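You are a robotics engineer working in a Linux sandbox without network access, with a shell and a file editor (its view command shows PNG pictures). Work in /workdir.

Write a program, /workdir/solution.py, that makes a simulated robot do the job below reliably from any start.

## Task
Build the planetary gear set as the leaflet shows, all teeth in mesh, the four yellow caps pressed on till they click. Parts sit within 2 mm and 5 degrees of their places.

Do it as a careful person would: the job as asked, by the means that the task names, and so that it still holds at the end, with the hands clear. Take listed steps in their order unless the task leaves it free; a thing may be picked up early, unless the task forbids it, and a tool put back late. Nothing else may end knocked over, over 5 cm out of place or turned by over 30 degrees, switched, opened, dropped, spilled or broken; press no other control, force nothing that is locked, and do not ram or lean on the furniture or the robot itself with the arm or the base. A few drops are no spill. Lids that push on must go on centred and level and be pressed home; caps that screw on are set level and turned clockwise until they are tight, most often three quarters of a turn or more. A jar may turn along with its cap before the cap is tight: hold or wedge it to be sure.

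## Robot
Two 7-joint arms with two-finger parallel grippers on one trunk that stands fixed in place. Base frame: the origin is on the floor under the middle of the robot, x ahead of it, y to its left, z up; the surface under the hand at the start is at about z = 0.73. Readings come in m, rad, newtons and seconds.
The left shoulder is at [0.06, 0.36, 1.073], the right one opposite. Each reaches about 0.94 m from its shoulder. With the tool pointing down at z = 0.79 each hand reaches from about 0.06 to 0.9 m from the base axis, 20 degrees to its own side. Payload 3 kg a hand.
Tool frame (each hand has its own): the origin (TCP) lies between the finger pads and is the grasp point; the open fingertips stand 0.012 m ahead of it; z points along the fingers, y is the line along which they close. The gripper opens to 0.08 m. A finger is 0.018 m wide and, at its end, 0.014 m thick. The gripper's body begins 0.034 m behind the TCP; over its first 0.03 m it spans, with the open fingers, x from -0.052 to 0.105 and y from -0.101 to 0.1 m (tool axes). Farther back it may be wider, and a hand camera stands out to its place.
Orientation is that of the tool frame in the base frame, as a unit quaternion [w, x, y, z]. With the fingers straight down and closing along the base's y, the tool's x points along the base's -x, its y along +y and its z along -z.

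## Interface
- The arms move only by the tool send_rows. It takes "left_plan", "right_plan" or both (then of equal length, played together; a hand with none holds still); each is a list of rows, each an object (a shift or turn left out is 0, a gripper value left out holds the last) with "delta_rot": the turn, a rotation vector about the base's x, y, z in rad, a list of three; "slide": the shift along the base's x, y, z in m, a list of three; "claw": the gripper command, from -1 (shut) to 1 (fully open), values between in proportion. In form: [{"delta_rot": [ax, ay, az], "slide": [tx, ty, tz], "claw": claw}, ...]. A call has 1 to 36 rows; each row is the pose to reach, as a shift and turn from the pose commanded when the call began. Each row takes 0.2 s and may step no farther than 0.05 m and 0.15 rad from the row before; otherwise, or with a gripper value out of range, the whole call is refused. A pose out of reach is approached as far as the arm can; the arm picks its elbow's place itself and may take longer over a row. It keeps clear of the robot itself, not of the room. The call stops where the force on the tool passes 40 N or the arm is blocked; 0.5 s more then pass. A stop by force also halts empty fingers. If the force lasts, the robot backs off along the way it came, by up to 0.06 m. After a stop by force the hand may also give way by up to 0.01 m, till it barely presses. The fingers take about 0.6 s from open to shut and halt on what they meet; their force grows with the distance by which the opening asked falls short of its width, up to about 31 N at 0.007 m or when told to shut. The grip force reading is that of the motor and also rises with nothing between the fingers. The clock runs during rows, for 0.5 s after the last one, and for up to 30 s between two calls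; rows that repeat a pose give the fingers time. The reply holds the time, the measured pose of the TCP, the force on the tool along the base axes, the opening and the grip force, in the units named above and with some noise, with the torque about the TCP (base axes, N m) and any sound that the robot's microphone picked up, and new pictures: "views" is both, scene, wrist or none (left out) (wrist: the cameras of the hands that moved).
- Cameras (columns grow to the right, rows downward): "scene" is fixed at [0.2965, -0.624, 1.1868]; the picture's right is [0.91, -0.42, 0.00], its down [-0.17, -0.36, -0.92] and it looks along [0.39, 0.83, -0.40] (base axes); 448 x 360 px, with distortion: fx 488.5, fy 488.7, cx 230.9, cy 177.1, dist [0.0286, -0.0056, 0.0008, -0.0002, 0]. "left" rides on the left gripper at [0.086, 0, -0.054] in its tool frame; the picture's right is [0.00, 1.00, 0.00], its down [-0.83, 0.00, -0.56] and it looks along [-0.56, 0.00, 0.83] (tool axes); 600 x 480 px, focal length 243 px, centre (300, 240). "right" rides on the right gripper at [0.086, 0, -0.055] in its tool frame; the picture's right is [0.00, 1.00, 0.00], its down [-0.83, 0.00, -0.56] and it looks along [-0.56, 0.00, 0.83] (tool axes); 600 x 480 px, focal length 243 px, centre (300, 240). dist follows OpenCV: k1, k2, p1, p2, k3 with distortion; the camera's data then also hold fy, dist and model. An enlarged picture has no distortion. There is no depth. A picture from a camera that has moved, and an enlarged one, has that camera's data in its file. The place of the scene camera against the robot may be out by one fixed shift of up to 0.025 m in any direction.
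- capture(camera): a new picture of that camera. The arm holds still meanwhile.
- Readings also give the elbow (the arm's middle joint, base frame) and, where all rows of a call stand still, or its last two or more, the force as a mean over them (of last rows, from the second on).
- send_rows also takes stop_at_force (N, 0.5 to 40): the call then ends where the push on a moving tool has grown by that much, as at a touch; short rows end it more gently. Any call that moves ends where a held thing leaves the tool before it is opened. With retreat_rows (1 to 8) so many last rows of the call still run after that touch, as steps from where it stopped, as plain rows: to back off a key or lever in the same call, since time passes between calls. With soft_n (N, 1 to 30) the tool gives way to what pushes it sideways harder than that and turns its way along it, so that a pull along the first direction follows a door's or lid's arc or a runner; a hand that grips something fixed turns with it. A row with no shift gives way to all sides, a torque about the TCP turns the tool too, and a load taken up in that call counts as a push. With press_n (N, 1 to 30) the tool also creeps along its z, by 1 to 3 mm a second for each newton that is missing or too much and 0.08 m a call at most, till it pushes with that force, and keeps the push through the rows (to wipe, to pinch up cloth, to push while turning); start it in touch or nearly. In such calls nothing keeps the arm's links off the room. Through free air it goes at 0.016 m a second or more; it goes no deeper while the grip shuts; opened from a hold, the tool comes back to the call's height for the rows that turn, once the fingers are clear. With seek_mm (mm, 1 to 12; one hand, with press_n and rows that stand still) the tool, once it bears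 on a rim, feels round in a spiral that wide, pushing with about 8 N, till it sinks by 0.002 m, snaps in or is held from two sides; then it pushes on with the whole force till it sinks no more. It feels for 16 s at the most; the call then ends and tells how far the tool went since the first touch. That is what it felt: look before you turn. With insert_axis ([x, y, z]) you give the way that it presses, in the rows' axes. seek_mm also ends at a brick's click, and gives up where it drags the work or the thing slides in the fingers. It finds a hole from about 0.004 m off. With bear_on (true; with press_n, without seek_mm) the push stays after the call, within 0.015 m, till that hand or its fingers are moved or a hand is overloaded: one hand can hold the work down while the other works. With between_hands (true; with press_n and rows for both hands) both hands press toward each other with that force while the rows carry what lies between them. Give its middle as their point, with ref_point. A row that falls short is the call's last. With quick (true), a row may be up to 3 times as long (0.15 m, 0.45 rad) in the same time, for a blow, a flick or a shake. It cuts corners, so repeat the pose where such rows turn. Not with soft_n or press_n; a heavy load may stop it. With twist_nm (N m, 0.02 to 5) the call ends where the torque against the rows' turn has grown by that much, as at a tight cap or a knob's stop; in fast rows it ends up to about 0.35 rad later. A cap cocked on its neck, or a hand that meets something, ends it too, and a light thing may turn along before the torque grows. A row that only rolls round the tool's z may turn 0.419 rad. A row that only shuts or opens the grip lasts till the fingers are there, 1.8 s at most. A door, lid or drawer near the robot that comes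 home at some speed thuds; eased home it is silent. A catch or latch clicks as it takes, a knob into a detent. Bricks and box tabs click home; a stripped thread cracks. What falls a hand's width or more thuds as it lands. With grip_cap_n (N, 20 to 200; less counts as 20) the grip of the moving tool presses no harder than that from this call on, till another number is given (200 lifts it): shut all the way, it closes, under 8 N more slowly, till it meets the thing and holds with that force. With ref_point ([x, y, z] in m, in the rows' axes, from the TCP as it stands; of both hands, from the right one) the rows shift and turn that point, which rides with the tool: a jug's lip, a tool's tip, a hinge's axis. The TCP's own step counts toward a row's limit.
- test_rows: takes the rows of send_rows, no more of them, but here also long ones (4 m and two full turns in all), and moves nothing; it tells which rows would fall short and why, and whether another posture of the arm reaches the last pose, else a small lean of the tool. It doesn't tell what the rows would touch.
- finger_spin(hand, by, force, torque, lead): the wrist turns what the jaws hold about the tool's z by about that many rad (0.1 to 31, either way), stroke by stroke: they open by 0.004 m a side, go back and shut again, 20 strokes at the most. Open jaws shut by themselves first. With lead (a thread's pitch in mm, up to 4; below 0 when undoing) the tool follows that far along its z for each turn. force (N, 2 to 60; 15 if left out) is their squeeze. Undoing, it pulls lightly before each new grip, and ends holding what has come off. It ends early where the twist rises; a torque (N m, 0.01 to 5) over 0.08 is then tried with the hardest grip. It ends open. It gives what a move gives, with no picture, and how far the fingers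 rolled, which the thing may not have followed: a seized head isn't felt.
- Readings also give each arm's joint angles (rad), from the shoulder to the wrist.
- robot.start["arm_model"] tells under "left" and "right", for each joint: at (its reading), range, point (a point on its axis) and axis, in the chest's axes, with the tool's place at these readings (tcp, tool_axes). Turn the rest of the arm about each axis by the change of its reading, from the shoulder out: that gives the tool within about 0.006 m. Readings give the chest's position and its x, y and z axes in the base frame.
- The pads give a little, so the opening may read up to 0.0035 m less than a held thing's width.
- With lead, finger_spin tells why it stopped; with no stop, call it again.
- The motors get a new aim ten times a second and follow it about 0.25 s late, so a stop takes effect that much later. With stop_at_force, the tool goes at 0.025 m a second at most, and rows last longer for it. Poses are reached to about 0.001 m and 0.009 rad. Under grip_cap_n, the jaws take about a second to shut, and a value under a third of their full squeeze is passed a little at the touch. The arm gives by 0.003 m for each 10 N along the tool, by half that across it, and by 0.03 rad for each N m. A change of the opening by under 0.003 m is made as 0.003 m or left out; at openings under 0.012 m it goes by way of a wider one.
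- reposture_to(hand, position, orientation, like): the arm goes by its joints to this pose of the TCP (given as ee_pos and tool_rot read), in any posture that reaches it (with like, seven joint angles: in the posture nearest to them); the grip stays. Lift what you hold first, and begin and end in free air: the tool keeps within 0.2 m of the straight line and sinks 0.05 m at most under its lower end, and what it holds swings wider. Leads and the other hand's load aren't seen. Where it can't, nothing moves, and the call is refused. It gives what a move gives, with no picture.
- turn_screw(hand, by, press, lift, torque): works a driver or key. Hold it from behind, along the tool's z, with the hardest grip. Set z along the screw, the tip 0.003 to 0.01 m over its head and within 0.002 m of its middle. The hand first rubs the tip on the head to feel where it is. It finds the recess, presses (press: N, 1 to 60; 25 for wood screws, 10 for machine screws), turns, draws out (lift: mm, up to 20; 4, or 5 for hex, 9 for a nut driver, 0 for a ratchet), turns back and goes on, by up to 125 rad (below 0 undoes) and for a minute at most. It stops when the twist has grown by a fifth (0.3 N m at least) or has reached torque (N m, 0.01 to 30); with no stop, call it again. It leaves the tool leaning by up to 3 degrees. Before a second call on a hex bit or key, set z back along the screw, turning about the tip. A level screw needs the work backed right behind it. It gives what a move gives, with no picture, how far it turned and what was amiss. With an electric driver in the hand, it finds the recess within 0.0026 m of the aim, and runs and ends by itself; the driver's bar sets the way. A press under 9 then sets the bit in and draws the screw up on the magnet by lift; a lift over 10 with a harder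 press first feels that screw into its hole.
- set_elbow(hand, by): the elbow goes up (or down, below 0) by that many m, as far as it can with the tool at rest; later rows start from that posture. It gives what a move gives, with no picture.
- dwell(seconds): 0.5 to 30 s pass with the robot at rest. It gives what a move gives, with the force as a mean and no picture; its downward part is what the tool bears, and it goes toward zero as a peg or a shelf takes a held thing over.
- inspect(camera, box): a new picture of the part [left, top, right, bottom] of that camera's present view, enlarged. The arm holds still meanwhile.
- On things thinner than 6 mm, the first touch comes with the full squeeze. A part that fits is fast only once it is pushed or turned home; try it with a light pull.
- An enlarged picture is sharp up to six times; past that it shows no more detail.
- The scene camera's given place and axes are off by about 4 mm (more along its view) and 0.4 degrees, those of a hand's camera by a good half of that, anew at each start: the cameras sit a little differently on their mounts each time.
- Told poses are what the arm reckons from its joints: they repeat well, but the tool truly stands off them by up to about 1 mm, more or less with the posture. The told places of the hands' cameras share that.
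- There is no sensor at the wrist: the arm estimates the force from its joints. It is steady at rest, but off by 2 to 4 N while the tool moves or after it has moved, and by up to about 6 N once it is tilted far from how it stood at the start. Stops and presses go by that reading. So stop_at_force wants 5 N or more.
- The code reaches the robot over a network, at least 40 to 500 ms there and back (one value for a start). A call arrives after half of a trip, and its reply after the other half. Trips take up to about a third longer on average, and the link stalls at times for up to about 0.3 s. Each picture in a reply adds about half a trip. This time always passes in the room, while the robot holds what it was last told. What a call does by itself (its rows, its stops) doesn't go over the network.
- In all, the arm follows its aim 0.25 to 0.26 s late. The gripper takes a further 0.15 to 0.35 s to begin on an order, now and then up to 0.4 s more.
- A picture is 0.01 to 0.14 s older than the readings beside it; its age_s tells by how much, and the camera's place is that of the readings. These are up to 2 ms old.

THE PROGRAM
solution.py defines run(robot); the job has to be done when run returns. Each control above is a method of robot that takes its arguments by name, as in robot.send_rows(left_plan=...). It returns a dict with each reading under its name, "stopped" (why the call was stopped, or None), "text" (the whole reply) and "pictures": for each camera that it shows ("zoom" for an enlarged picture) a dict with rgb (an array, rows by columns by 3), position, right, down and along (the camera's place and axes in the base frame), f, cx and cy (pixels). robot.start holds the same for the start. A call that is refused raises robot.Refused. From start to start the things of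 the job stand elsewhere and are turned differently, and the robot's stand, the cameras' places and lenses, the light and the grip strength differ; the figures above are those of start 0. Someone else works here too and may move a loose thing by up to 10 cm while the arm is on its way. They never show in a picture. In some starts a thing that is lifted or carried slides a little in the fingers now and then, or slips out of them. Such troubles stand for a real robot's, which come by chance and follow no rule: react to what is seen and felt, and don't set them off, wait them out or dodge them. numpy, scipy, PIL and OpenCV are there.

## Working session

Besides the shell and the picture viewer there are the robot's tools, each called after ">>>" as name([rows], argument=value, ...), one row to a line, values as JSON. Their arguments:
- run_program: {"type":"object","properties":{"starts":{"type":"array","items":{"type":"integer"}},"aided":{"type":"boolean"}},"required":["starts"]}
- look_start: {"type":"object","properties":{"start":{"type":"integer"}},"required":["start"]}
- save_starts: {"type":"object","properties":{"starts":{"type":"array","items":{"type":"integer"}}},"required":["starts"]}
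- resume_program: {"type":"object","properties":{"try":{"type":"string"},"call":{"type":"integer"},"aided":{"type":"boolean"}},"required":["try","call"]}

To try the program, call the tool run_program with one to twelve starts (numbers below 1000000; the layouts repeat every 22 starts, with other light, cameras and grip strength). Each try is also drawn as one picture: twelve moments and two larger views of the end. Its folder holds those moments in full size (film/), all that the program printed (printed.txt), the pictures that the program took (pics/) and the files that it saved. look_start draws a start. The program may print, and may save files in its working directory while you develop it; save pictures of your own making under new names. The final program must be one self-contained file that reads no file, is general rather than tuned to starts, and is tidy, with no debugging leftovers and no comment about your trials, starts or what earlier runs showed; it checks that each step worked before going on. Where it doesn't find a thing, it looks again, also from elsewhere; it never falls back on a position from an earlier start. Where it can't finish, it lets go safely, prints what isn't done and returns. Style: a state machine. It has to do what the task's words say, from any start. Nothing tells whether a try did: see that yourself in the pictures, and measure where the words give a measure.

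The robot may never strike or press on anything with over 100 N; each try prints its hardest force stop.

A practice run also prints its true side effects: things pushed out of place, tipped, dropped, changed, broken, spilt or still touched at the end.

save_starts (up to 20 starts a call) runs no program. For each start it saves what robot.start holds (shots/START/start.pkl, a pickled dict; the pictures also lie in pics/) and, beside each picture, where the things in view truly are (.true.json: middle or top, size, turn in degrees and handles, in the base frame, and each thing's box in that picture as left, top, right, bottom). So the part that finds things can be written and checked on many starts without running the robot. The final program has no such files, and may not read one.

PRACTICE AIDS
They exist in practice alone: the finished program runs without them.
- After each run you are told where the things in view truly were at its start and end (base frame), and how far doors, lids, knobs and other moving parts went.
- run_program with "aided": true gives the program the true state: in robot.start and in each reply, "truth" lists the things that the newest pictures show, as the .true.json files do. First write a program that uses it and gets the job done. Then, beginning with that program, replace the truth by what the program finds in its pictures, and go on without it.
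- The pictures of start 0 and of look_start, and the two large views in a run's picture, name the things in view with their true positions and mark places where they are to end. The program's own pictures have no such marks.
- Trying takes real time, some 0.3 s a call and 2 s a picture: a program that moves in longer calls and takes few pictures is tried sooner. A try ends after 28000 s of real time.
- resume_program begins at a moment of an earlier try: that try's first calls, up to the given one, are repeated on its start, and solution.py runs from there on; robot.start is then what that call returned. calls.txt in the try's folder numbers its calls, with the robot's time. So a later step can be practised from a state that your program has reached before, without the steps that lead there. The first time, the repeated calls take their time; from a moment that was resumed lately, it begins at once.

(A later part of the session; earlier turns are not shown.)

View /tmp/a.png

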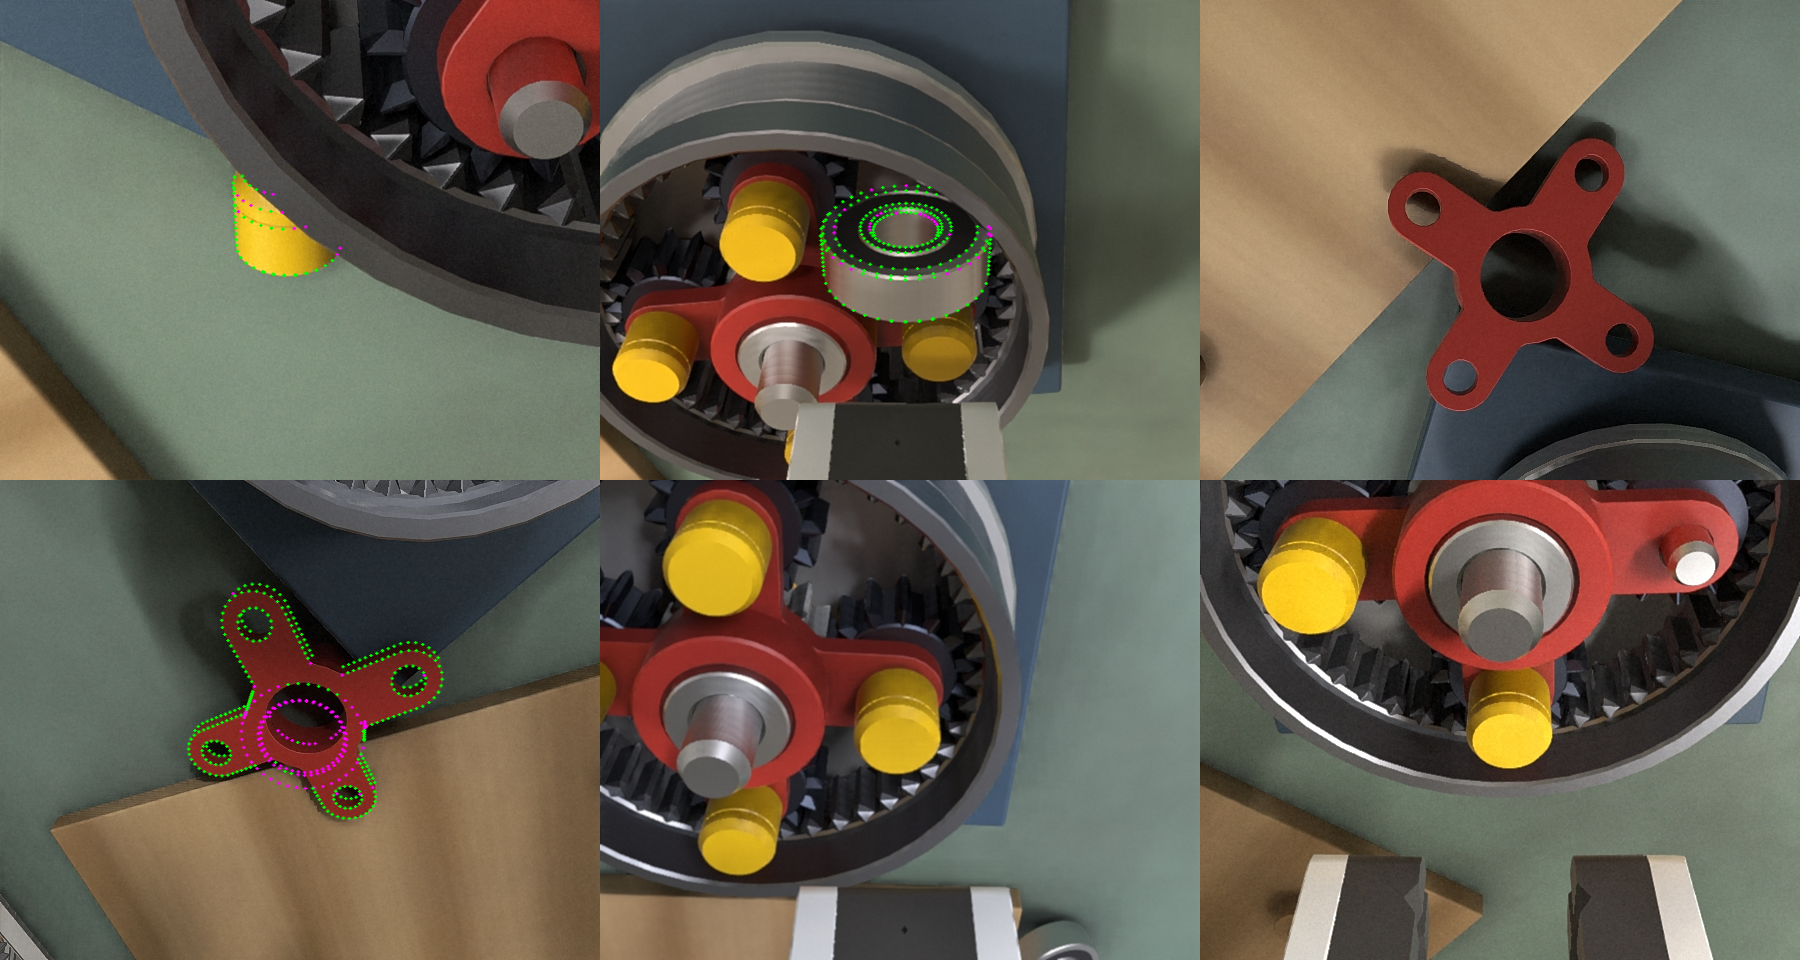

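```bash
cd /workdir; ls; wc -l src/*.py; cat build.py; cat src/70_job.py
```

```text
backup
build.py
dev
log.txt
pics
runs
shots
solution.py
src
start0
summ.py
    98 src/10_core.py
   112 src/20_shape.py
   108 src/25_parts.py
    97 src/27_kinds.py
    89 src/30_view.py
   164 src/35_fit.py
   276 src/40_chart.py
    80 src/50_hand.py
   227 src/55_plan.py
   140 src/60_arm.py
   603 src/70_job.py
    14 src/90_main.py
  2008 total
import glob,sys,re
final='final' in sys.argv
parts=[]
for f in sorted(glob.glob('/workdir/src/*.py')):
    if f.endswith('90_main.py') and not final: parts.append(open('/workdir/dev/devhead.py').read())
    if f.endswith('90_main.py') and 'resume' in sys.argv:
        import pickle,gzip,zlib,base64,numpy as np
        a=[x for x in sys.argv[sys.argv.index('resume')+1:] if x!='faults']; d='/workdir/runs/'+a[0]
        S=pickle.load(gzip.open(d+'/state%04d.pkl.gz'%int(a[1]))); Z=dict(np.load(d+'/bench.npz'))
        parts.append('RESUME = %r\n'%base64.b64encode(zlib.compress(pickle.dumps((S,Z,int(a[1]))))).decode())
        if len(a)>2: parts.append(open(a[2]).read()+'\n')
    if f.endswith('90_main.py') and 'faults' in sys.argv: parts.append(open('/workdir/dev/faults.py').read()+'\n\n')
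    s=open(f).read()
    if final: s=''.join(l for l in s.splitlines(True) if not l.rstrip().endswith('#dev'))
    parts.append(s.rstrip('\n')+'\n\n\n')
open('/workdir/solution.py','w').write(''.join(parts).rstrip('\n')+'\n')
compile(open('/workdir/solution.py').read(),'solution.py','exec')
# ---------------------------------------------------------------- the job

FAIR, SURE = 0.72, 0.96   # support for a part, as a share of what it gets in a plain picture


class GiveUp(Exception):
    """The job cannot be finished."""


def hover(part, relief):
    """How far a part seems to be over what it rests on."""
    return relief.over(part.pose(part.kind.surface[::3]), -4 * MM).min()


def resting(part, view, relief):
    """A part's distance is poorly seen: slides it along the line of sight out of, or onto, what it rests on."""
    ray, height = unit(part.middle - view.camera.p), hover(part, relief)
    play = 0.6 * MM if part.kind.height > part.kind.radius else 7 * MM
    excess = (height - np.clip(height, -0.3 * MM, play)) * (abs(height) < 7 * MM)
    return Part(part.kind, part.pose.shifted(ray * excess / max(-ray[2], 0.4)))


def sight(view, kinds, point, slack, bench, doubtful):
    """The unknown part near the point that a view shows best, and the support for it."""
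    relief = bench.relief(clutter=False)
    hidden, found = hidden_by(relief), [(None, 0.0)]
    for kind in kinds:
        taken = [part.middle for part in bench.parts() if part.kind is kind]
        stand = THRUST_STAND if kind is THRUST else 0

        def possible(pose):
            part = Part(kind, pose)
            return (-4 * MM < hover(part, relief) < 25 * MM
                    and all(np.linalg.norm(part.middle - other) > 6 * MM for other in taken))

        low, high = relief.floors(point, slack + kind.size / 2) + [0, stand]
        count = 1 + int((high - low) * kind.radius / (0.17 * MM))
        fits = [search_part(view, kind, [*point[:2], z + kind.height / 2], slack, hidden, taken, possible)
                for z in low + (np.arange(count) + 0.5) / count * (high - low)]
        fits += [refine_around(view, kind, part.pose, hidden) for part in doubtful if part.kind is kind]
        log('   examine', point * 1e3, kind.name, [(round(quality(m), 2), round(deg(p.tilt)), round(1e3 * hover(Part(kind, p), relief), 1)) for p, m in fits])  #dev
        for pose, matches in fits:
            part, support = resting(Part(kind, pose), view, relief), quality(matches) / kind.clarity
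            part.matches = matches  #dev
            if possible(pose) and (support > SURE or hover(part, relief) < 5 * MM + stand):
                found.append((part, support))
    return max(found, key=lambda sighting: sighting[1])


def fit_in_fingers(view, kind, expected):
    """The pose of a held part, which may have slid or swung between the pads, and its matches."""
    hidden, closing = hidden_by(), view.tool.R[:, 1]

    def pinched(pose):
        shift = kind.middle(pose) - kind.middle(expected)
        return (np.linalg.norm(shift) < 10 * MM and abs(shift @ closing) < 4 * MM
                and abs(abs(pose.axis @ closing) - abs(expected.axis @ closing)) < 0.25)

    def drawn_from(pose):
        pose, matches = refine([view], kind, pose, 1.5 * MM, hidden)
        if kind.period and kind is not PLATE:
            return refine([view], kind, best_phase([view], kind, pose, hidden), 0.5 * MM, hidden)
        return pose, matches

    def better(fit, other):
        clearly = quality(other[1]) > quality(fit[1]) + 0.04 and evidence(other[1]) > evidence(fit[1])
        return other if clearly and pinched(other[0]) else fit

    fit = functools.reduce(better, [drawn_from(expected.shifted(-UP * slide * MM)) for slide in (0, 3, 6)])
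    if quality(fit[1]) < FAIR * kind.clarity:
        fit = better(fit, search_part(view, kind, kind.middle(expected), 10 * MM, hidden, possible=pinched))
    pose, matches = fit
    return kind.end_for_end(pose) if kind.two_sided and pose.axis @ expected.axis < 0 else pose, matches


class Job:
    """A state machine: each state is a method that returns the next one."""

    TRIES_PER_SEAT = 12

    def __init__(self, robot):
        self.arms = {side: Arm(robot, side) for side in SHOULDERS}
        self.arm = self.arms['left']   # the one at work; the other one rests
        self.bench = Bench()
        self.kind = self.pin = None    # the seat that is being filled
        self.part = self.grasp = None  # the part for it, and how it is taken
        self.held = None               # its pose in the tool's frame while it is held
        self.seating = None            # how it is to be put on its seat
        self.last_seen = None
        self.earlier = []              # the grasps that were made for this seat
        self.tries = self.doubts = 0

    def run(self, state):
        while state:
            log_state(self, state)  #dev
            try:
                state = state()
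            except Trouble as trouble:
                print('Trouble:', trouble)
                state = self.recover

    def count_try(self):
        self.tries += 1
        if self.tries > self.TRIES_PER_SEAT:
            raise GiveUp('the %s could not be put in its place' % self.kind.name)

    # ---- moving and looking

    def use(self, side):
        if self.arm.side != side:
            self.go_to_rest()
            self.arm = self.arms[side]

    def go_to_rest(self):
        if np.linalg.norm(self.arm.pose.p - self.arm.rest.p) > 0.01:
            self.arm.follow(self.arm.route(self.arm.rest, self.bench.relief()) or [self.arm.rest])

    def go_to_first(self, options, relief, ahead=lambda option: [option.tool]):
        """Of some options, goes to the first pose of the first one whose poses the arm can all reach."""
        refused = []
        for option in options:
            if any(option.resembles(other) for other in refused):
                continue
            self.use(option.side)
            first, *rest = ahead(option)
            route = self.arm.route(first, relief)
            if route and self.arm.can_follow(route + rest):
                self.arm.follow(route)
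                return option
            refused.append(option)
            if len(refused) > 15:
                break
        return None

    def go_and_face(self, point, distance, side=None, **wishes):
        """Takes a camera to where it sees the point well. Tells whether there is such a place."""
        relief = self.bench.relief()
        options = []
        for arm in [self.arms[side]] if side else self.arms.values():
            options += view_options(arm, point, distance, relief, **wishes)[:60]
        options.sort(key=lambda option: option.cost + 0.5 * (option.side != self.arm.side))
        return self.go_to_first(options, relief) is not None

    def wide_views(self, points):
        return [self.arm.look_wide() for point in points
                if self.go_and_face(point, 0.27, yaws=rad([-30, 0, 30]), pitches=(-10, 0, 10, 20), angles=(20,))]

    def tiles(self, rows):
        """Points on the table whose wide views cover these rows of it, from left to right."""
        columns = span(*self.bench.sides(0.2), 0.23)[::-1]
        return [np.array([x, y, TABLE]) for k, y in enumerate(columns) for x in rows[::1 if k % 2 else -1]]

    def examine(self, point, kinds, slack=16 * MM):
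        """The unknown part of one of these kinds near the point, or None. If in doubt, two views have to agree."""
        size, eyes, doubtful, wishes = max(kind.size for kind in kinds), [], [], {}
        low, high = self.bench.relief(clutter=False).floors(point, slack + size / 2)
        aim = np.array([*point[:2], (low + high + kinds[0].height) / 2])
        for _ in range(3):
            face = functools.partial(self.go_and_face, aim, 0.15 + size / 2, self.arm.side if eyes else None, avoid=eyes)
            if not (wishes and face(**wishes) or face()):
                break
            view = self.arm.look(aim, size + slack + 3 * MM + (high - low) / 4)
            eyes.append(view.camera.p)
            part, support = sight(view, kinds, point, slack + size / 16, self.bench, doubtful)
            if part: log_fit(view, part.kind, part.pose, part.matches, 'examine hover %.1f support %.2f' % (hover(part, self.bench.relief(clutter=False)) * 1e3, support))  #dev
            if support > SURE or support > FAIR and any(part.agrees_with(other, 4.5 * MM) for other in doubtful):
                return part
            if support > FAIR:
                doubtful.append(part)
                along = np.arctan2(part.pose.axis[1], part.pose.axis[0]) + rad([0, 180])
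                wishes = dict(yaws=along, pitches=(0, 15), angles=(38,)) if np.sin(part.pose.tilt) > 0.7 else {}
            elif support < 0.5 or len(eyes) > 1:
                break
        return None

    def take_stock(self, views):
        """Looks closely at every spot in the views that may be a part that is still missing."""
        bench, tried = self.bench, []
        for kind in bench.missing():
            for point in bench.spots(views, kind)[:kind.count + 8]:
                alike = [other for other in bench.missing() if other.colour == kind.colour
                         and other.size < 2 * kind.size and kind.size < 2 * other.size]
                taken = [part.middle for part in bench.loose if part.kind is not RING] + tried
                if kind in alike and all(np.linalg.norm((point - other)[:2]) > 13 * MM for other in taken):
                    bench.add_loose(self.examine(point, alike))
                    tried.append(point)
            if kind.colour != 'grey' or kind is RING:
                tried = []

    def look_over(self, points):
        views = self.wide_views(points)
        if views:
            self.take_stock(views)
            self.bench.map_clutter(views)

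    def look_on_carrier(self):
        """Looks for a grey part that has dropped onto the grey carrier, where its colour does not give it away."""
        carrier = self.bench.carrier
        dropped = self.earlier and np.linalg.norm(self.last_seen - carrier.middle) < 0.2
        for k in range(1 if self.kind is RING else 4):
            if dropped and self.kind.colour == 'grey' and self.kind in self.bench.missing():
                point = carrier.middle + heading(carrier.pose.yaw + (k + 0.5) * np.pi / 2) * 0.03 * (self.kind is not RING)
                self.bench.add_loose(self.examine(point, [self.kind], 45 * MM if self.kind is RING else 30 * MM))

    def find_carrier(self, views):
        """Finds the carrier in wide views and fits it, with what is on it, in a close one. Tells whether it did."""
        carrier, whole = self.bench.carrier, assembly(self.bench.seats)
        former = carrier.pose
        for guess in carrier_guesses(views):
            pose = carrier.pose = Pose(guess.p, turn(UP * (former.yaw + wrap(guess.yaw - former.yaw, np.pi / 2))))
            if self.go_and_face(carrier.middle, 0.2, self.arm.side):
                view = self.arm.look(carrier.middle, 0.1)
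                fits = []
                for angle in rad([0, 90, -90]):
                    rough, _ = refine([view], whole, pose.turned(UP * angle, pose.p), 7 * MM, hidden_by(), level=True)
                    fits.append(refine_around(view, whole, rough, hidden_by(), level=True))
                carrier.pose, matches = max(fits, key=lambda fit: evidence(fit[1]))
                log_fit(view, CARRIER, carrier.pose, matches, 'find carrier')  #dev
                if quality(matches) > 0.35:
                    return True
        carrier.pose = former
        return False

    def calibrate(self):
        """Finds the true place of the working hand's camera from views of the carrier."""
        arm, carrier = self.arm, self.bench.carrier
        ahead = 0.6 * bearing_of(arm.side, carrier.pose.p)
        views = []
        for round_of_views in (((-52, 0), (0, -15), (52, 0)), ((25, 15), (-25, 15))):
            for yaw, pitch in round_of_views:
                yaws = ahead + rad([yaw - 10, yaw, yaw + 10])
                if self.go_and_face(carrier.middle, 0.17, arm.side, yaws=yaws, pitches=(pitch, pitch + 10)):
                    views.append(arm.look(carrier.middle, 0.075))
            if len(views) > 1:
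                start = Pose([*carrier.pose.p[:2], TABLE], carrier.pose.R)
                pose, correction, support = fit_carrier_and_mount(views, start, Pose())
                log('   calibrated', arm.side, pose.p * 1e3, deg(pose.yaw), correction.p * 1e3, deg(rotvec(correction.R)), support)  #dev
                if support > 0.45:
                    carrier.pose, arm.correction = pose, correction
                    return
        raise Trouble('the %s camera could not be calibrated' % arm.side)

    def fit_held(self, view):
        """Updates the held part's pose in the hand from a picture. Tells whether it was seen there."""
        expected = self.arm.pose @ self.held
        pose, matches = fit_in_fingers(view, self.kind, expected)
        log_fit(view, self.kind, pose, matches, 'held moved %s %.1f' % (expected.local(pose.p) * 1e3, deg(np.arccos(min(1, pose.axis @ expected.axis)))))  #dev
        as_expected = Part(self.kind, pose).agrees_with(Part(self.kind, expected), 1.5 * MM)
        if quality(matches) < (0.25 if as_expected else 0.35):
            return False
        self.hold_at(self.arm.pose.inv() @ pose)
        return True

    def hold_at(self, held):
        self.held = held
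        self.arm.load = None if held is None else held(self.kind.outline[::1 + len(self.kind.outline) // 80])

    def check_grip(self):
        if self.grasp.hold.is_empty(self.arm.gap):
            raise Trouble('the %s has left the fingers' % self.kind.name)

    def let_go(self, gap):
        self.last_seen = self.kind.middle(self.arm.pose @ self.held)
< truncated lines 306-354 >
...ma
            if carrier_guesses(sum(views.values(), [])):
                return views
        raise GiveUp('the carrier was not found')

    # ---- the states

    def look_around(self):
        """Finds the carrier, calibrates both cameras on it, and maps the bench and its parts."""
        bench, overview = self.bench, self.overview()
        views = sum(overview.values(), [])
        bench.carrier = Part(CARRIER, carrier_guesses(views)[0])
        bench.map_fixtures(views)
        for arm in self.arms.values():
            arm.rest.p[1] = np.clip(arm.rest.p[1], *bench.sides(0.15))
            arm.follow([arm.rest])
        self.use('right')
        if not self.find_carrier(views):
            raise Trouble('the carrier was not found')
        for side in ('right', 'left'):
            self.use(side)
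            self.calibrate()
            for view in overview[self.arm]:
                view.camera = view.told @ self.arm.correction
        survey = self.wide_views(self.tiles([0.6, 0.82]))
        bench.map_fixtures(views + survey)
        self.take_stock(survey)
        bench.map_fixtures(views + survey)
        bench.map_clutter(survey)
        log_bench(bench)  #dev
        return self.choose

    def choose(self):
        """Picks the part for the next seat and a way to take it, and brings the open hand over it."""
        bench = self.bench
        if bench.next_seat() != (self.kind, self.pin):
            (self.kind, self.pin), self.tries, self.doubts, self.earlier = bench.next_seat(), 0, 0, []
        if self.kind is None:
            return self.finish
        self.count_try()
        parts = [part for part in bench.loose if part.kind is self.kind]
        if not parts:
            return self.search
        parts.sort(key=lambda part: (part is not self.part, round(part.pose.tilt, 1)))
        for clutter in (True, False):
            for self.part in parts:
                plans = plans_for(self.part, bench.seat(self.kind, self.pin), bench.relief(self.part, clutter=clutter))
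                plans.sort(key=lambda plan: plan.cost + sum(plan.resembles(other) for other in self.earlier))
                self.grasp = self.go_to_first(
                    plans, bench.relief(), lambda plan: [plan.tool.shifted(30 * MM * way_in(plan.tool.R)), plan.tool])
                if self.grasp:
                    log_plan(self)  #dev
                    return self.take
        raise GiveUp('no hand can take the %s' % self.kind.name)

    def take(self):
        """Checks that the part is still there, closes the fingers on it and lifts it."""
        arm, part, kind, grasp = self.arm, self.part, self.kind, self.grasp
        arm.set_gap(grasp.gap)
        arm.clicked = False
        relief = self.bench.relief(part, clutter=False)
        view = arm.look(part.middle, kind.size + 6 * MM)
        pose, matches = refine_around(view, kind, part.pose, hidden_by(relief))
        seen = resting(Part(kind, pose), view, relief)
        shift = seen.middle - part.middle
        log_fit(view, kind, pose, matches, 'pregrasp shift %s' % (shift * 1e3))  #dev
        if quality(matches) > FAIR * kind.clarity and seen.agrees_with(part, 6 * MM):
            part.pose, goal = seen.pose, grasp.tool.shifted(shift)
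        elif self.doubts:
            goal = grasp.tool
        else:
            self.doubts, self.last_seen = 1, part.middle
            self.bench.loose.remove(part)
            return self.locate
        self.doubts, self.last_seen = 0, part.middle
        self.bench.loose.remove(part)
        arm.move(goal.shifted(way_in(goal.R) * 20 * MM), pace=0.01)
        arm.move(goal, pace=3 * MM, stop_at_force=10)
        self.earlier.append(grasp)
        if np.linalg.norm(arm.pose.p - goal.p) > 3.5 * MM:
            raise Trouble('the fingers did not get to the %s' % kind.name)
        arm.set_gap(grasp.hold.GRIP)
        if not grasp.hold.reads_as(arm.gap):
            raise Trouble('the fingers did not close on the %s as planned' % kind.name)
        self.hold_at(arm.pose.inv() @ part.pose)
        arm.rise(np.clip(15 * MM - relief.over(arm.pose(arm.load), 8 * MM).min(), 20 * MM, 60 * MM))
        self.check_grip()
        if not self.fit_held(arm.look(kind.middle(arm.pose @ self.held), kind.size + 6 * MM)):
            return self.set_down
        return self.carry if grasp.direct else self.set_down

    def set_down(self):
        """Puts the held part on the bare table, as upright as the hand can, for a better grasp."""
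        arm, relief = self.arm, self.bench.relief()
        gap = self.grasp.hold.opening(PARKING_PLAY)
        options = parking_options(arm.side, self.kind, self.held, gap, self.bench.free_spot(), relief)
        option = self.go_to_first(options, relief, lambda o: [o.tool.shifted(UP * (o.rise + 15 * MM)), o.tool])
        if option is None:
            raise GiveUp('there is no room to put the %s down' % self.kind.name)
        self.check_grip()
        self.fit_held(arm.look(self.kind.middle(arm.pose @ self.held), self.kind.size + 6 * MM))
        above = (arm.pose @ self.held)(self.kind.outline)[:, 2].min() - TABLE
        log('   park tilt %.0f rise %.1f above %.1f' % (deg((arm.pose @ self.held).tilt), option.rise * 1e3, above * 1e3))  #dev
        arm.move(arm.pose.shifted(-UP * (above - option.rise)), pace=2 * MM, stop_at_force=10)
        self.let_go(option.gap)
        arm.rise(0.04)
        return self.locate

    def carry(self):
        """Brings the held part over its seat."""
        arm, kind, relief = self.arm, self.kind, self.bench.relief()
        gap = self.grasp.hold.opening(SEATING_PLAY, passing=False)
        options = seating_options(arm.side, kind, self.held, gap, self.bench.seat(kind, self.pin), relief)
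        lift = CARRIER.height + 5 * MM - kind.seat
        self.seating = self.go_to_first(options, relief, lambda o: [o.tool.shifted(UP * lift), o.tool])
        return self.line_up if self.seating else self.set_down

    def seated_tool(self):
        """The tool's pose when the held part is on its seat: as planned, but turned a little for teeth or holes."""
        seat = self.bench.seat(self.kind, self.pin)
        spin = rotvec(seat.R.T @ self.seating.tool.R @ self.held.R)[2]
        if self.kind.period:
            spin -= np.clip(wrap(spin, self.kind.period), -rad(7), rad(7))
        return seat @ Pose(R=turn(UP * spin)) @ self.held.inv()

    def hovering_tool(self):
        return self.seated_tool().shifted(UP * (self.kind.entry + 4 * MM - self.kind.seat))

    def above_seat(self):
        """How far the highest point of the held part's foot is over its seat."""
        part = self.arm.pose @ self.held
        return part.p[2] + np.sin(part.tilt) * self.kind.radius - self.bench.seat(self.kind, self.pin).p[2]

    def look_at_work(self):
        """A picture of the held part and of what lies under it."""
        middle = self.kind.middle(self.arm.pose @ self.held)
        return self.arm.look(middle - UP * 15 * MM, max(self.kind.size + 10 * MM, 45 * MM))

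    def line_up(self):
        """Sees part and carrier in one picture, and trims the hand till the part hangs true over its pin."""
        arm, kind = self.arm, self.kind
        for _ in range(4):
            self.check_grip()
            view = self.look_at_work()
            if not self.fit_held(view):
                return self.set_down
            if not self.fit_carrier(view, Part(kind, arm.pose @ self.held)):
                return self.refind_carrier
            goal = self.hovering_tool()
            if goal.axis @ self.seating.tool.axis < np.cos(rad(8)):
                self.count_try()
                return self.carry
            off, askew = arm.pose(self.held.p) - goal(self.held.p), np.linalg.norm(rotvec(goal.R @ arm.pose.R.T))
            log('   off', off * 1e3, 'askew %.1f' % deg(askew), 'phase %.0f' % (360 * wrap((goal @ self.held).yaw - self.bench.seat(kind, self.pin).yaw, kind.period or 1) / (kind.period or 1)))  #dev
            if np.linalg.norm(off[:2]) < 0.6 * MM and abs(off[2]) < 2 * MM and askew < rad(1.2):
                break
            arm.move(Pose([*goal.p[:2], max(goal.p[2], arm.pose.p[2] - MM)], goal.R), goal, pace=6 * MM)
        return self.insert

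    def insert(self):
        """Lowers the part onto its seat. It lets go once the part is there, or well on its pin to slide home."""
        arm, kind, rise = self.arm, self.kind, self.seating.rise
        seated, hovering = self.seated_tool(), self.hovering_tool()
        arm.move(seated.shifted(UP * {CAP: 2 * MM, RING: rise - 2 * MM}.get(kind, rise)), pace=2.5 * MM, stop_at_force=10)
        self.bench.mesh /= 10
        self.check_grip()
        log('   above seat %.1f' % (self.above_seat() * 1e3), ((arm.pose @ self.held).p - self.bench.seat(kind, self.pin).p) * 1e3)  #dev
        if kind in (PLANET, RING) and rise + 2.5 * MM < self.above_seat() < 20 * MM:
            turns = [arm.pose.turned(UP * kind.period * share, seated(self.held.p)) for share in (0.25, -0.25, 0)]
            arm.move(*turns, pace=3 * MM, press_n=6, insert_axis=[0, 0, -1])
            log('   above seat %.1f' % (self.above_seat() * 1e3))  #dev
        if kind in (RING, PLATE):
            self.fit_held(self.look_at_work())
            log('   above seat %.1f' % (self.above_seat() * 1e3))  #dev
        if self.above_seat() > (rise + 5 * MM if kind in (PLANET, RING, PLATE) else kind.entry - kind.seat - 2 * MM):
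            arm.move(Pose([*arm.pose.p[:2], hovering.p[2]], arm.pose.R), pace=4 * MM)
            self.count_try()
            return self.line_up if self.tries % 4 else self.set_down
        if kind is CAP:
            arm.move(seated.shifted(-UP * 9 * MM), pace=MM, stop_at_force=26)
        self.let_go(self.seating.gap)
        arm.move(arm.pose.shifted(UP * 8 * MM), arm.pose.shifted(UP * (CARRIER.height + 25 * MM - kind.seat)), pace=8 * MM)
        return self.check

    def check(self):
        """Looks whether the part sits on its seat."""
        arm, kind, bench = self.arm, self.kind, self.bench
        eyes = []
        for look in range(2):
            seat = bench.seat(kind, self.pin)
            if look and not self.go_and_face(kind.middle(seat), 0.14, arm.side, pitches=(0, 10, 20), angles=(38,), avoid=eyes):
                break
            view = arm.look(kind.middle(seat), max(kind.size + 10 * MM, 45 * MM))
            eyes.append(view.camera.p)
            self.fit_carrier(view, Part(kind, seat))
            height = self.height_over_seat(view, kind, self.pin)
            if height is not None and height < 1.2 * MM and (kind is not CAP or arm.clicked):
                bench.seats.append((kind, self.pin))
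                print('The %s is in place.' % kind.name)
                return self.choose
        if height is not None and kind is CAP:
            return self.press
        self.last_seen = kind.middle(seat) + UP * (height or 0)
        return self.locate

    def press(self):
        """Presses the cap home with the shut fingertips."""
        arm, bench = self.arm, self.bench
        self.count_try()
        held = Pose([0, 0, 12 * MM + CAP.height], DOWN)
        relief = bench.relief()
        options = seating_options(arm.side, CAP, held, 0, bench.seat(CAP, self.pin), relief)
        arm.set_gap(0)
        option = self.go_to_first(options, relief, lambda o: [o.tool.shifted(UP * 12 * MM), o.tool])
        if option:
            reply = arm.move(option.tool.shifted(-UP * 12 * MM), pace=MM, stop_at_force=32)
            arm.clicked |= bool(reply['stopped']) and arm.pose.p[2] < option.tool.p[2] + MM
            arm.rise(0.04)
        return self.check

    def locate(self):
        """Finds out how the part lies, where it was last seen."""
        self.part = self.examine(self.last_seen, [self.kind], 22 * MM)
        self.bench.add_loose(self.part)
        return self.choose if self.part else self.search

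    def search(self):
        """Looks for a missing part: round where it was last seen, on the carrier, then all over the table."""
        self.doubts = 0
        near = [] if self.last_seen is None else [np.array([*self.last_seen[:2], TABLE])]
        for look in (lambda: self.look_over(near), self.look_on_carrier,
                     lambda: self.look_over(self.tiles([0.6, 0.82])),
                     lambda: self.look_over(self.tiles([0.42, 0.7, 0.9]))):
            if self.kind in self.bench.missing():
                look()
        if not any(part.kind is self.kind for part in self.bench.loose):
            raise GiveUp('a %s is missing' % self.kind.name)
        return self.choose

    def refind_carrier(self):
        """Looks for a carrier that has been moved: where it was, then farther and farther round that."""
        self.count_try()
        self.arm.rise(0.04)
        former = self.bench.carrier.pose.p
        for shift in ([0, 0, 0], [-0.06, 0.08, 0], [-0.06, -0.08, 0], [0.08, 0, 0]):
            if self.go_and_face(former + shift, 0.3, self.arm.side) and self.find_carrier([self.arm.look_wide()]):
                return self.carry
        raise Trouble('the carrier was not found')

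    def recover(self):
        """Gets the hand clear after trouble, and goes on from what is then found."""
        arm, kind = self.arm, self.kind
        if kind is None:
            self.tries += 1
            if self.tries > 3:
                raise GiveUp('the bench could not be looked over')
            arm.rise(0.03)
            self.go_to_rest()
            self.bench = Bench()
            return self.look_around
        self.count_try()
        if self.held is not None and not self.grasp.hold.is_empty(arm.gap):
            arm.rise(0.03)
            return self.set_down
        if self.held is not None:
            fallen = kind.middle(arm.pose @ self.held)
            self.last_seen = np.array([*fallen[:2], self.bench.ground[cell_of(fallen)] + kind.height / 2])
            self.hold_at(None)
            if np.linalg.norm((fallen - self.bench.seat(kind, self.pin).p)[:2]) < 6 * MM:
                arm.rise(0.04)
                return self.check
        elif self.grasp:
            arm.set_gap(self.grasp.hold.loosened(arm.gap, self.grasp.gap))
        arm.rise(0.04, way_in(arm.pose.R))
        return self.locate if kind in self.bench.missing() and self.last_seen is not None else self.choose

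    def finish(self):
        self.go_to_rest()
        print('The gear set is built.')

    def stop_safely(self):
        """Puts down what is held and takes the hand out of the way."""
        arm = self.arm
        with contextlib.suppress(GiveUp, Trouble):
            if self.held is not None:
                self.set_down()
        if self.held is not None:
            arm.move(arm.pose.shifted(-UP * 0.15), pace=4 * MM, stop_at_force=10)
            self.let_go(self.grasp.hold.opening(PARKING_PLAY))
        arm.rise(0.05)
        with contextlib.suppress(Trouble):
            self.go_to_rest()
```

```bash
cd /workdir; sed -n 300,358p src/70_job.py; cat src/90_main.py; cat src/55_plan.py
```

```text
        """Wide views of the table from high up, from more places if the carrier is not in the first ones."""
        views = {arm: [] for arm in self.arms.values()}
        for arm in views:
            arm.follow([arm.rest], gap=WIDE_OPEN)
        for stations in (((0.38, 0.36, -15), (0.55, 0.27, 15)), ((0.6, 0.1, 5), (0.5, 0.1, -5))):
            for arm, own in views.items():
                for x, y, pitch in stations:
                    arm.follow([Pose([x, np.copysign(y, arm.rest.p[1]), arm.rest.p[2]], tool_axes(0, rad(pitch)))])
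                    own.append(arm.look_wide(full=True))
                arm.follow([arm.rest])
                arm.table_chroma = table_chroma(own)
                for view in own:
                    view.table_chroma = arm.table_chroma
            if carrier_guesses(sum(views.values(), [])):
                return views
        raise GiveUp('the carrier was not found')

    # ---- the states

    def look_around(self):
        """Finds the carrier, calibrates both cameras on it, and maps the bench and its parts."""
        bench, overview = self.bench, self.overview()
        views = sum(overview.values(), [])
        bench.carrier = Part(CARRIER, carrier_guesses(views)[0])
        bench.map_fixtures(views)
        for arm in self.arms.values():
            arm.rest.p[1] = np.clip(arm.rest.p[1], *bench.sides(0.15))
            arm.follow([arm.rest])
        self.use('right')
        if not self.find_carrier(views):
            raise Trouble('the carrier was not found')
        for side in ('right', 'left'):
            self.use(side)
            self.calibrate()
            for view in overview[self.arm]:
                view.camera = view.told @ self.arm.correction
        survey = self.wide_views(self.tiles([0.6, 0.82]))
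        bench.map_fixtures(views + survey)
        self.take_stock(survey)
        bench.map_fixtures(views + survey)
        bench.map_clutter(survey)
        log_bench(bench)  #dev
        return self.choose

    def choose(self):
        """Picks the part for the next seat and a way to take it, and brings the open hand over it."""
        bench = self.bench
        if bench.next_seat() != (self.kind, self.pin):
            (self.kind, self.pin), self.tries, self.doubts, self.earlier = bench.next_seat(), 0, 0, []
        if self.kind is None:
            return self.finish
        self.count_try()
        parts = [part for part in bench.loose if part.kind is self.kind]
        if not parts:
            return self.search
        parts.sort(key=lambda part: (part is not self.part, round(part.pose.tilt, 1)))
        for clutter in (True, False):
            for self.part in parts:
                plans = plans_for(self.part, bench.seat(self.kind, self.pin), bench.relief(self.part, clutter=clutter))
def run(robot):
    robot = dev_robot(robot)  #dev
    job = Job(robot)
    try:
        job.run(dev_start(job) or job.look_around)  #dev
        return  #dev
        job.run(job.look_around)
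    except (GiveUp, robot.Refused) as reason:
        seats = [kind for kind, _ in job.bench.seats]
        undone = ['%d x %s' % (kind.count - seats.count(kind), kind.name)
                  for kind in LEAFLET_ORDER if seats.count(kind) < kind.count]
        print('Not finished: %s. Not in place: %s.' % (reason, ', '.join(undone)))
        job.stop_safely()
    finally: dev_end()  #dev
# ---------------------------------------------------------------- planning how to take and set down a part

LEANS = rad(np.arange(-50, 31, 5))   # pitches of the tool at which it can work on the table
SEATING_PLAY, PARKING_PLAY = 2.5 * MM, 4.5 * MM   # how far each finger draws back to let go


def remaining_tilt(kind, held, leans):
    """The tilt that a held part has when the tool is pitched by each of the leans."""
    upward = -np.sin(leans) * held.axis[0] - np.cos(leans) * held.axis[2]
    return np.arccos(np.clip(np.abs(upward) if kind.two_sided else upward, -1, 1))


def tilt_cost(tilt):
    """What remains to be done for a part that is let go at this tilt: it tips upright, lies down or stays."""
    return np.interp(deg(tilt), [0, 15, 28, 45, 75, 90, 105, 120, 135, 180], [0, 0.2, 1, 4, 4, 4, 4.4, 5.5, 8, 8])


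class Hold:
    """One way to pinch a part: its pose in the tool's frame, its width there, and the widest that the fingers pass."""

    GRIP, RELEASE = 0.0, 1   # the opening that is asked for to hold the part, and which way it changes to let go

    def __init__(self, kind, pose, width, widest, cost):
        self.pose, self.width, self.widest, self.cost = pose, width, widest, cost
        self.pitch = np.arccos(np.clip(-pose.axis[2], -1, 1))   # of the tool, when the part is upright
        self.parking_cost = 3.5 + tilt_cost(remaining_tilt(kind, pose, LEANS)).min()

    def opening(self, play, passing=True):
        """An opening with this play on each side: of all that the fingers pass, or just of what they hold."""
        return max((self.widest if passing else self.width) + 2 * play, 12.5 * MM)

    def reads_as(self, gap):
        return -3.6 * MM < gap - self.width < 2 * MM

    def is_empty(self, gap):
        return abs(gap - self.GRIP) < 2.5 * MM

    def loosened(self, gap, wanted):
        """The wanted opening, or one that surely frees the part if that is too near the present one."""
        return gap + self.RELEASE * max(self.RELEASE * (wanted - gap), 4 * MM)


class SpreadHold(Hold):
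    """The backs of the fingers press outward in a part's bore, so that a heavy ring hangs from its middle."""

    GRIP, RELEASE = WIDE_OPEN, -1

    def opening(self, play, passing=True):
        return self.width - 2 * (play + 2 * MM)


def holds_by_band(kind, band):
    length = band.high - band.low
    pad = lattice(span(-10.5, 10.5, 3), [0], span(-10, 13.5, 3)) * MM
    for pitch, across, depth in lattice(np.arange(-175, 181, 5), [-6, -3, 0, 3, 6], np.arange(2, 13, 1.5)):
        R = turn([0, rad(pitch), 0]) @ DOWN
        pose = Pose([across * MM, 0, depth * MM] - R[:, 2] * (band.low + band.high) / 2, R)
        x, _, z = pose(np.outer(np.linspace(band.low, band.high, 21), UP)).T
        contact = length * np.mean((np.abs(x) < 8 * MM) & (z > -5 * MM) & (z < 11.5 * MM))
        x, _, z = pose.local(pad).T
        on_wider_piece = band.radius < 0.9 * kind.radius and np.any((z > 0) & (z < band.low) & (abs(x) < kind.radius))
        if contact > min(0.6 * length, 4.5 * MM) and not on_wider_piece and rad(abs(pitch) - 55) < kind.max_tilt:
            widest = kind.radius if abs(pitch) > 35 and kind.max_tilt > np.pi / 2 else band.radius
            cost = band.cost + 2 * max(0, 1 - contact / min(length, 11 * MM)) + 0.4 * (across / 6) ** 2
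            yield Hold(kind, pose, 2 * band.radius, 2 * widest, cost)


def holds_by_ends(kind):
    for sign, across, depth in lattice([-1, 1], [-8, -4, 0, 4, 8], [4, 6, 8, 10, 12]):
        pose = kind.with_middle(np.array([across, 0, depth]) * MM, turn([sign * np.pi / 2, 0, 0]))
        yield Hold(kind, pose, kind.height, kind.height, 0.5 + (across / 8) ** 2 + (max(depth - 5, 0) / 6) ** 2)


def holds_in_ring():
    """The fingertips end just over the teeth, inside the collar."""
    for pitch, short in lattice(rad(np.arange(-20, 21, 5)), [0, 3]):
        R = turn([0, pitch, 0]) @ DOWN
        depth = (7.5 + short + 9 * abs(np.sin(pitch))) * MM
        yield SpreadHold(RING, Pose(UP * depth - R[:, 2] * 24 * MM, R), 70 * MM, 70 * MM, 0.3 * short + 4 * abs(pitch))


@functools.lru_cache(maxsize=None)
def holds_of(kind):
    if kind is RING:
        return list(holds_in_ring())
    holds = [hold for band in kind.bands for hold in holds_by_band(kind, band)]
    return holds + (list(holds_by_ends(kind)) if kind.max_tilt >= np.pi / 2 else [])


def tools_around(target, spins, held):
    """Tool poses (origins, axes) that put a held part at the target, for each spin about the part's axis."""
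    R = target.R @ turn(np.outer(spins, UP)) @ held.R.T
    return target.p - R @ held.p, R


def way_in(R):
    """The direction, as nearly upward as may be, from which open fingers come without touching the part."""
    closing = R[..., 1]
    return unit(UP - closing * closing[..., 2:])


def crowding(relief, p, R, gap, approach=()):
    """How far hand poses must rise to be clear of the relief, and a cost for how close they come to it."""
    fingers = finger_points(gap)
    rise = np.maximum(0.8 * MM - relief.clearance(p, R, fingers, 1 * MM),
                      1.5 * MM - relief.clearance(p, R, BODY, 4 * MM)).clip(0)
    cost = np.full(len(p), np.inf)
    near = rise < 7 * MM
    p, R = p[near] + np.outer(rise[near], UP), R[near]
    close = relief.clearance(p, R, fingers, 2 * MM)
    cost[near] = (0.3 * (close < 2 * MM) + 0.5 * (close < 0) + 0.3 * (relief.clearance(p, R, fingers, 5 * MM) < 0)
                  + 0.5 * (relief.clearance(p, R, BODY, 12 * MM) < 0))
    for back in approach:
        cost[near] += np.where(relief.clearance(p + back * way_in(R), R, fingers, 1 * MM) < 0.8 * MM, np.inf, 0)
    return rise, cost


@dataclasses.dataclass
class Option:
    """A pose for one hand, with its opening and what it costs."""
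    cost: float
    side: str
    tool: Pose
    gap: float = WIDE_OPEN
    rise: float = 0.0       # how far above the pose the hand has to let go
    hold: Hold = None
    spin: float = 0.0
    direct: bool = False    # whether a grasp leads straight on to the part's seat

    def resembles(self, other):
        return (self.side == other.side and np.trace(self.tool.R.T @ other.tool.R) > 2.85
                and np.linalg.norm(self.tool.p - other.tool.p) < 0.1)


def ranked(cost, side, p, R, gap=WIDE_OPEN, rise=None):
    return [Option(cost[i], side, Pose(p[i], R[i]), gap, 0.0 if rise is None else rise[i])
            for i in np.argsort(cost) if np.isfinite(cost[i])]


def grasp_options(side, part, relief):
    """All the ways in which this hand can take the part where it lies."""
    kind, target = part.kind, part.pose
    if kind is PLATE:
        spins = rad(np.arange(0, 360, 15))
    else:
        level = np.cross(UP, target.axis) if np.sin(target.tilt) > 0.035 else np.cross(UP, target.p - SHOULDERS[side])
        spins = rad(np.arange(0, 360, 10)) + np.arctan2(-level @ target.R[:, 0], level @ target.R[:, 1])
    holds, found = [], []
    for hold in holds_of(kind):
        p, R = tools_around(target, spins, hold.pose)
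        fits = (R[:, 2, 0] > -np.sin(rad(36))) & (R[:, 2, 2] < -np.cos(rad(53))) & (np.abs(R[:, 2, 1]) < 0.4)
        holds += [hold] * fits.sum()
        found.append((spins[fits], p[fits], R[fits]))
    spin, p, R = (np.concatenate(column) for column in zip(*found))
    cost = posture_cost(side, p, R) + [hold.cost for hold in holds] + 8 * R[:, 2, 1] ** 2 + 0.6 * R[:, 2, 0] ** 2
    options = []
    for play, extra in ((3.5 * MM, 0), (2 * MM, 0.6)):
        gaps = np.array([hold.opening(play) for hold in holds])
        for gap in np.unique(gaps):
            index = np.flatnonzero((gaps == gap) & np.isfinite(cost))
            index = index[relief.clearance(p[index], R[index], finger_points(gap)[::7], 1 * MM) > 0]
            rise, crowded = crowding(relief, p[index], R[index], gap, (6 * MM, 15 * MM))
            clear = (rise == 0) & np.isfinite(crowded)
            options += [Option(cost[i] + extra + c, side, Pose(p[i], R[i]), gap, hold=holds[i], spin=spin[i])
                        for i, c in zip(index[clear], crowded[clear])]
    return options


def seating_options(side, kind, held, gap, seat, relief):
    """All the ways in which this hand can put the held part on its seat and open to the gap, the best first."""
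    pitch = np.arccos(np.clip(-held.axis[2], -1, 1))
    if pitch > rad(27):
        return []
    spins = rad(np.arange(0, 360, 7.5)) - np.arctan2(held.R[1, 0], held.R[1, 1])
    p, R = tools_around(seat, np.arange(4) * np.pi / 2 if kind is PLATE else spins, held)
    rise, crowded = crowding(relief, p, R, gap)
    cost = posture_cost(side, p, R) + crowded + (1 if kind is CAP else 0.15) * rise / MM + (pitch / rad(13)) ** 2
    return ranked(np.where((rise > 1.5 * MM) & (kind is CAP), np.inf, cost), side, p, R, gap, rise)


def parking_options(side, kind, held, gap, spot, relief):
    """All the ways in which this hand can put the held part down at the spot, the best first."""
    fine = span(LEANS[0], LEANS[-1], rad(1))
    leans = np.unique([*LEANS, fine[np.argmin(remaining_tilt(kind, held, fine))]])
    lean, yaw = lattice(leans, rad(np.arange(0, 360, 15))).T
    R = tool_axes(yaw, lean)
    p = spot - R @ kind.middle(held)
    p[:, 2] = spot[2] - (held(kind.outline) @ R[:, 2].T).min(axis=0)
    rise, crowded = crowding(relief, p, R, gap)
    cost = (posture_cost(side, p, R) + crowded + 0.4 * rise / MM + 0.3 * lean ** 2
            + tilt_cost(remaining_tilt(kind, held, lean)))
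    return ranked(cost, side, p, R, gap, rise)


def plans_for(part, seat, relief):
    """Grasps of the part. Each leads on to the seat, or else to the table for a better grasp."""
    plans = []
    for side in SHOULDERS:
        seating_cost = {}
        for grasp in grasp_options(side, part, relief):
            hold, spin = grasp.hold, round(grasp.spin % (np.pi / 2), 3) if part.kind is PLATE else 0.0
            if (hold, spin) not in seating_cost:
                held, gap = hold.pose @ Pose(R=turn(UP * -spin)), hold.opening(SEATING_PLAY, passing=False)
                seatings = seating_options(side, part.kind, held, gap, seat.shifted(-UP * 0.7 * MM), relief)
                seating_cost[hold, spin] = seatings[0].cost if seatings else np.inf
            grasp.direct = seating_cost[hold, spin] < hold.parking_cost
            grasp.cost += min(seating_cost[hold, spin], hold.parking_cost)
            plans.append(grasp)
    return plans


def view_options(arm, point, distance, relief, yaws=None, pitches=(-15, 0, 15, 30), angles=(12, 25, 38), avoid=()):
    """Poses from which the hand's camera sees the point steeply, from about the distance and not as in `avoid`."""
    if yaws is None:
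        yaws = bearing_of(arm.side, point) + rad(np.arange(-120, 121, 30))
    yaw, pitch, angle, factor = lattice(yaws, rad(pitches), rad(angles), [1, 1.2, 1.45, 1.75, 2.1]).T
    R = tool_axes(yaw, pitch)
    ray = R[:, :, 2] * np.cos(angle)[:, None] - R[:, :, 0] * np.sin(angle)[:, None]
    p = point - ray * (distance * factor)[:, None] - R @ arm.mount.p
    cost = (posture_cost(arm.side, p, R) + ((pitch + angle) / rad(40)) ** 2 + 3 * np.log(factor) + pitch ** 2
            + 0.1 * np.abs(wrap(yaw - lean_and_yaw(arm.pose.R)[1])))
    for earlier in avoid:
        cost += 3 * np.exp(-np.sum((ray - unit(point - earlier)) ** 2, axis=1) / 0.15)
    cost[relief.clearance(p, R, arm.hand_points(WIDE_OPEN), 10 * MM) < 15 * MM] = np.inf
    return ranked(cost, arm.side, p, R)
```

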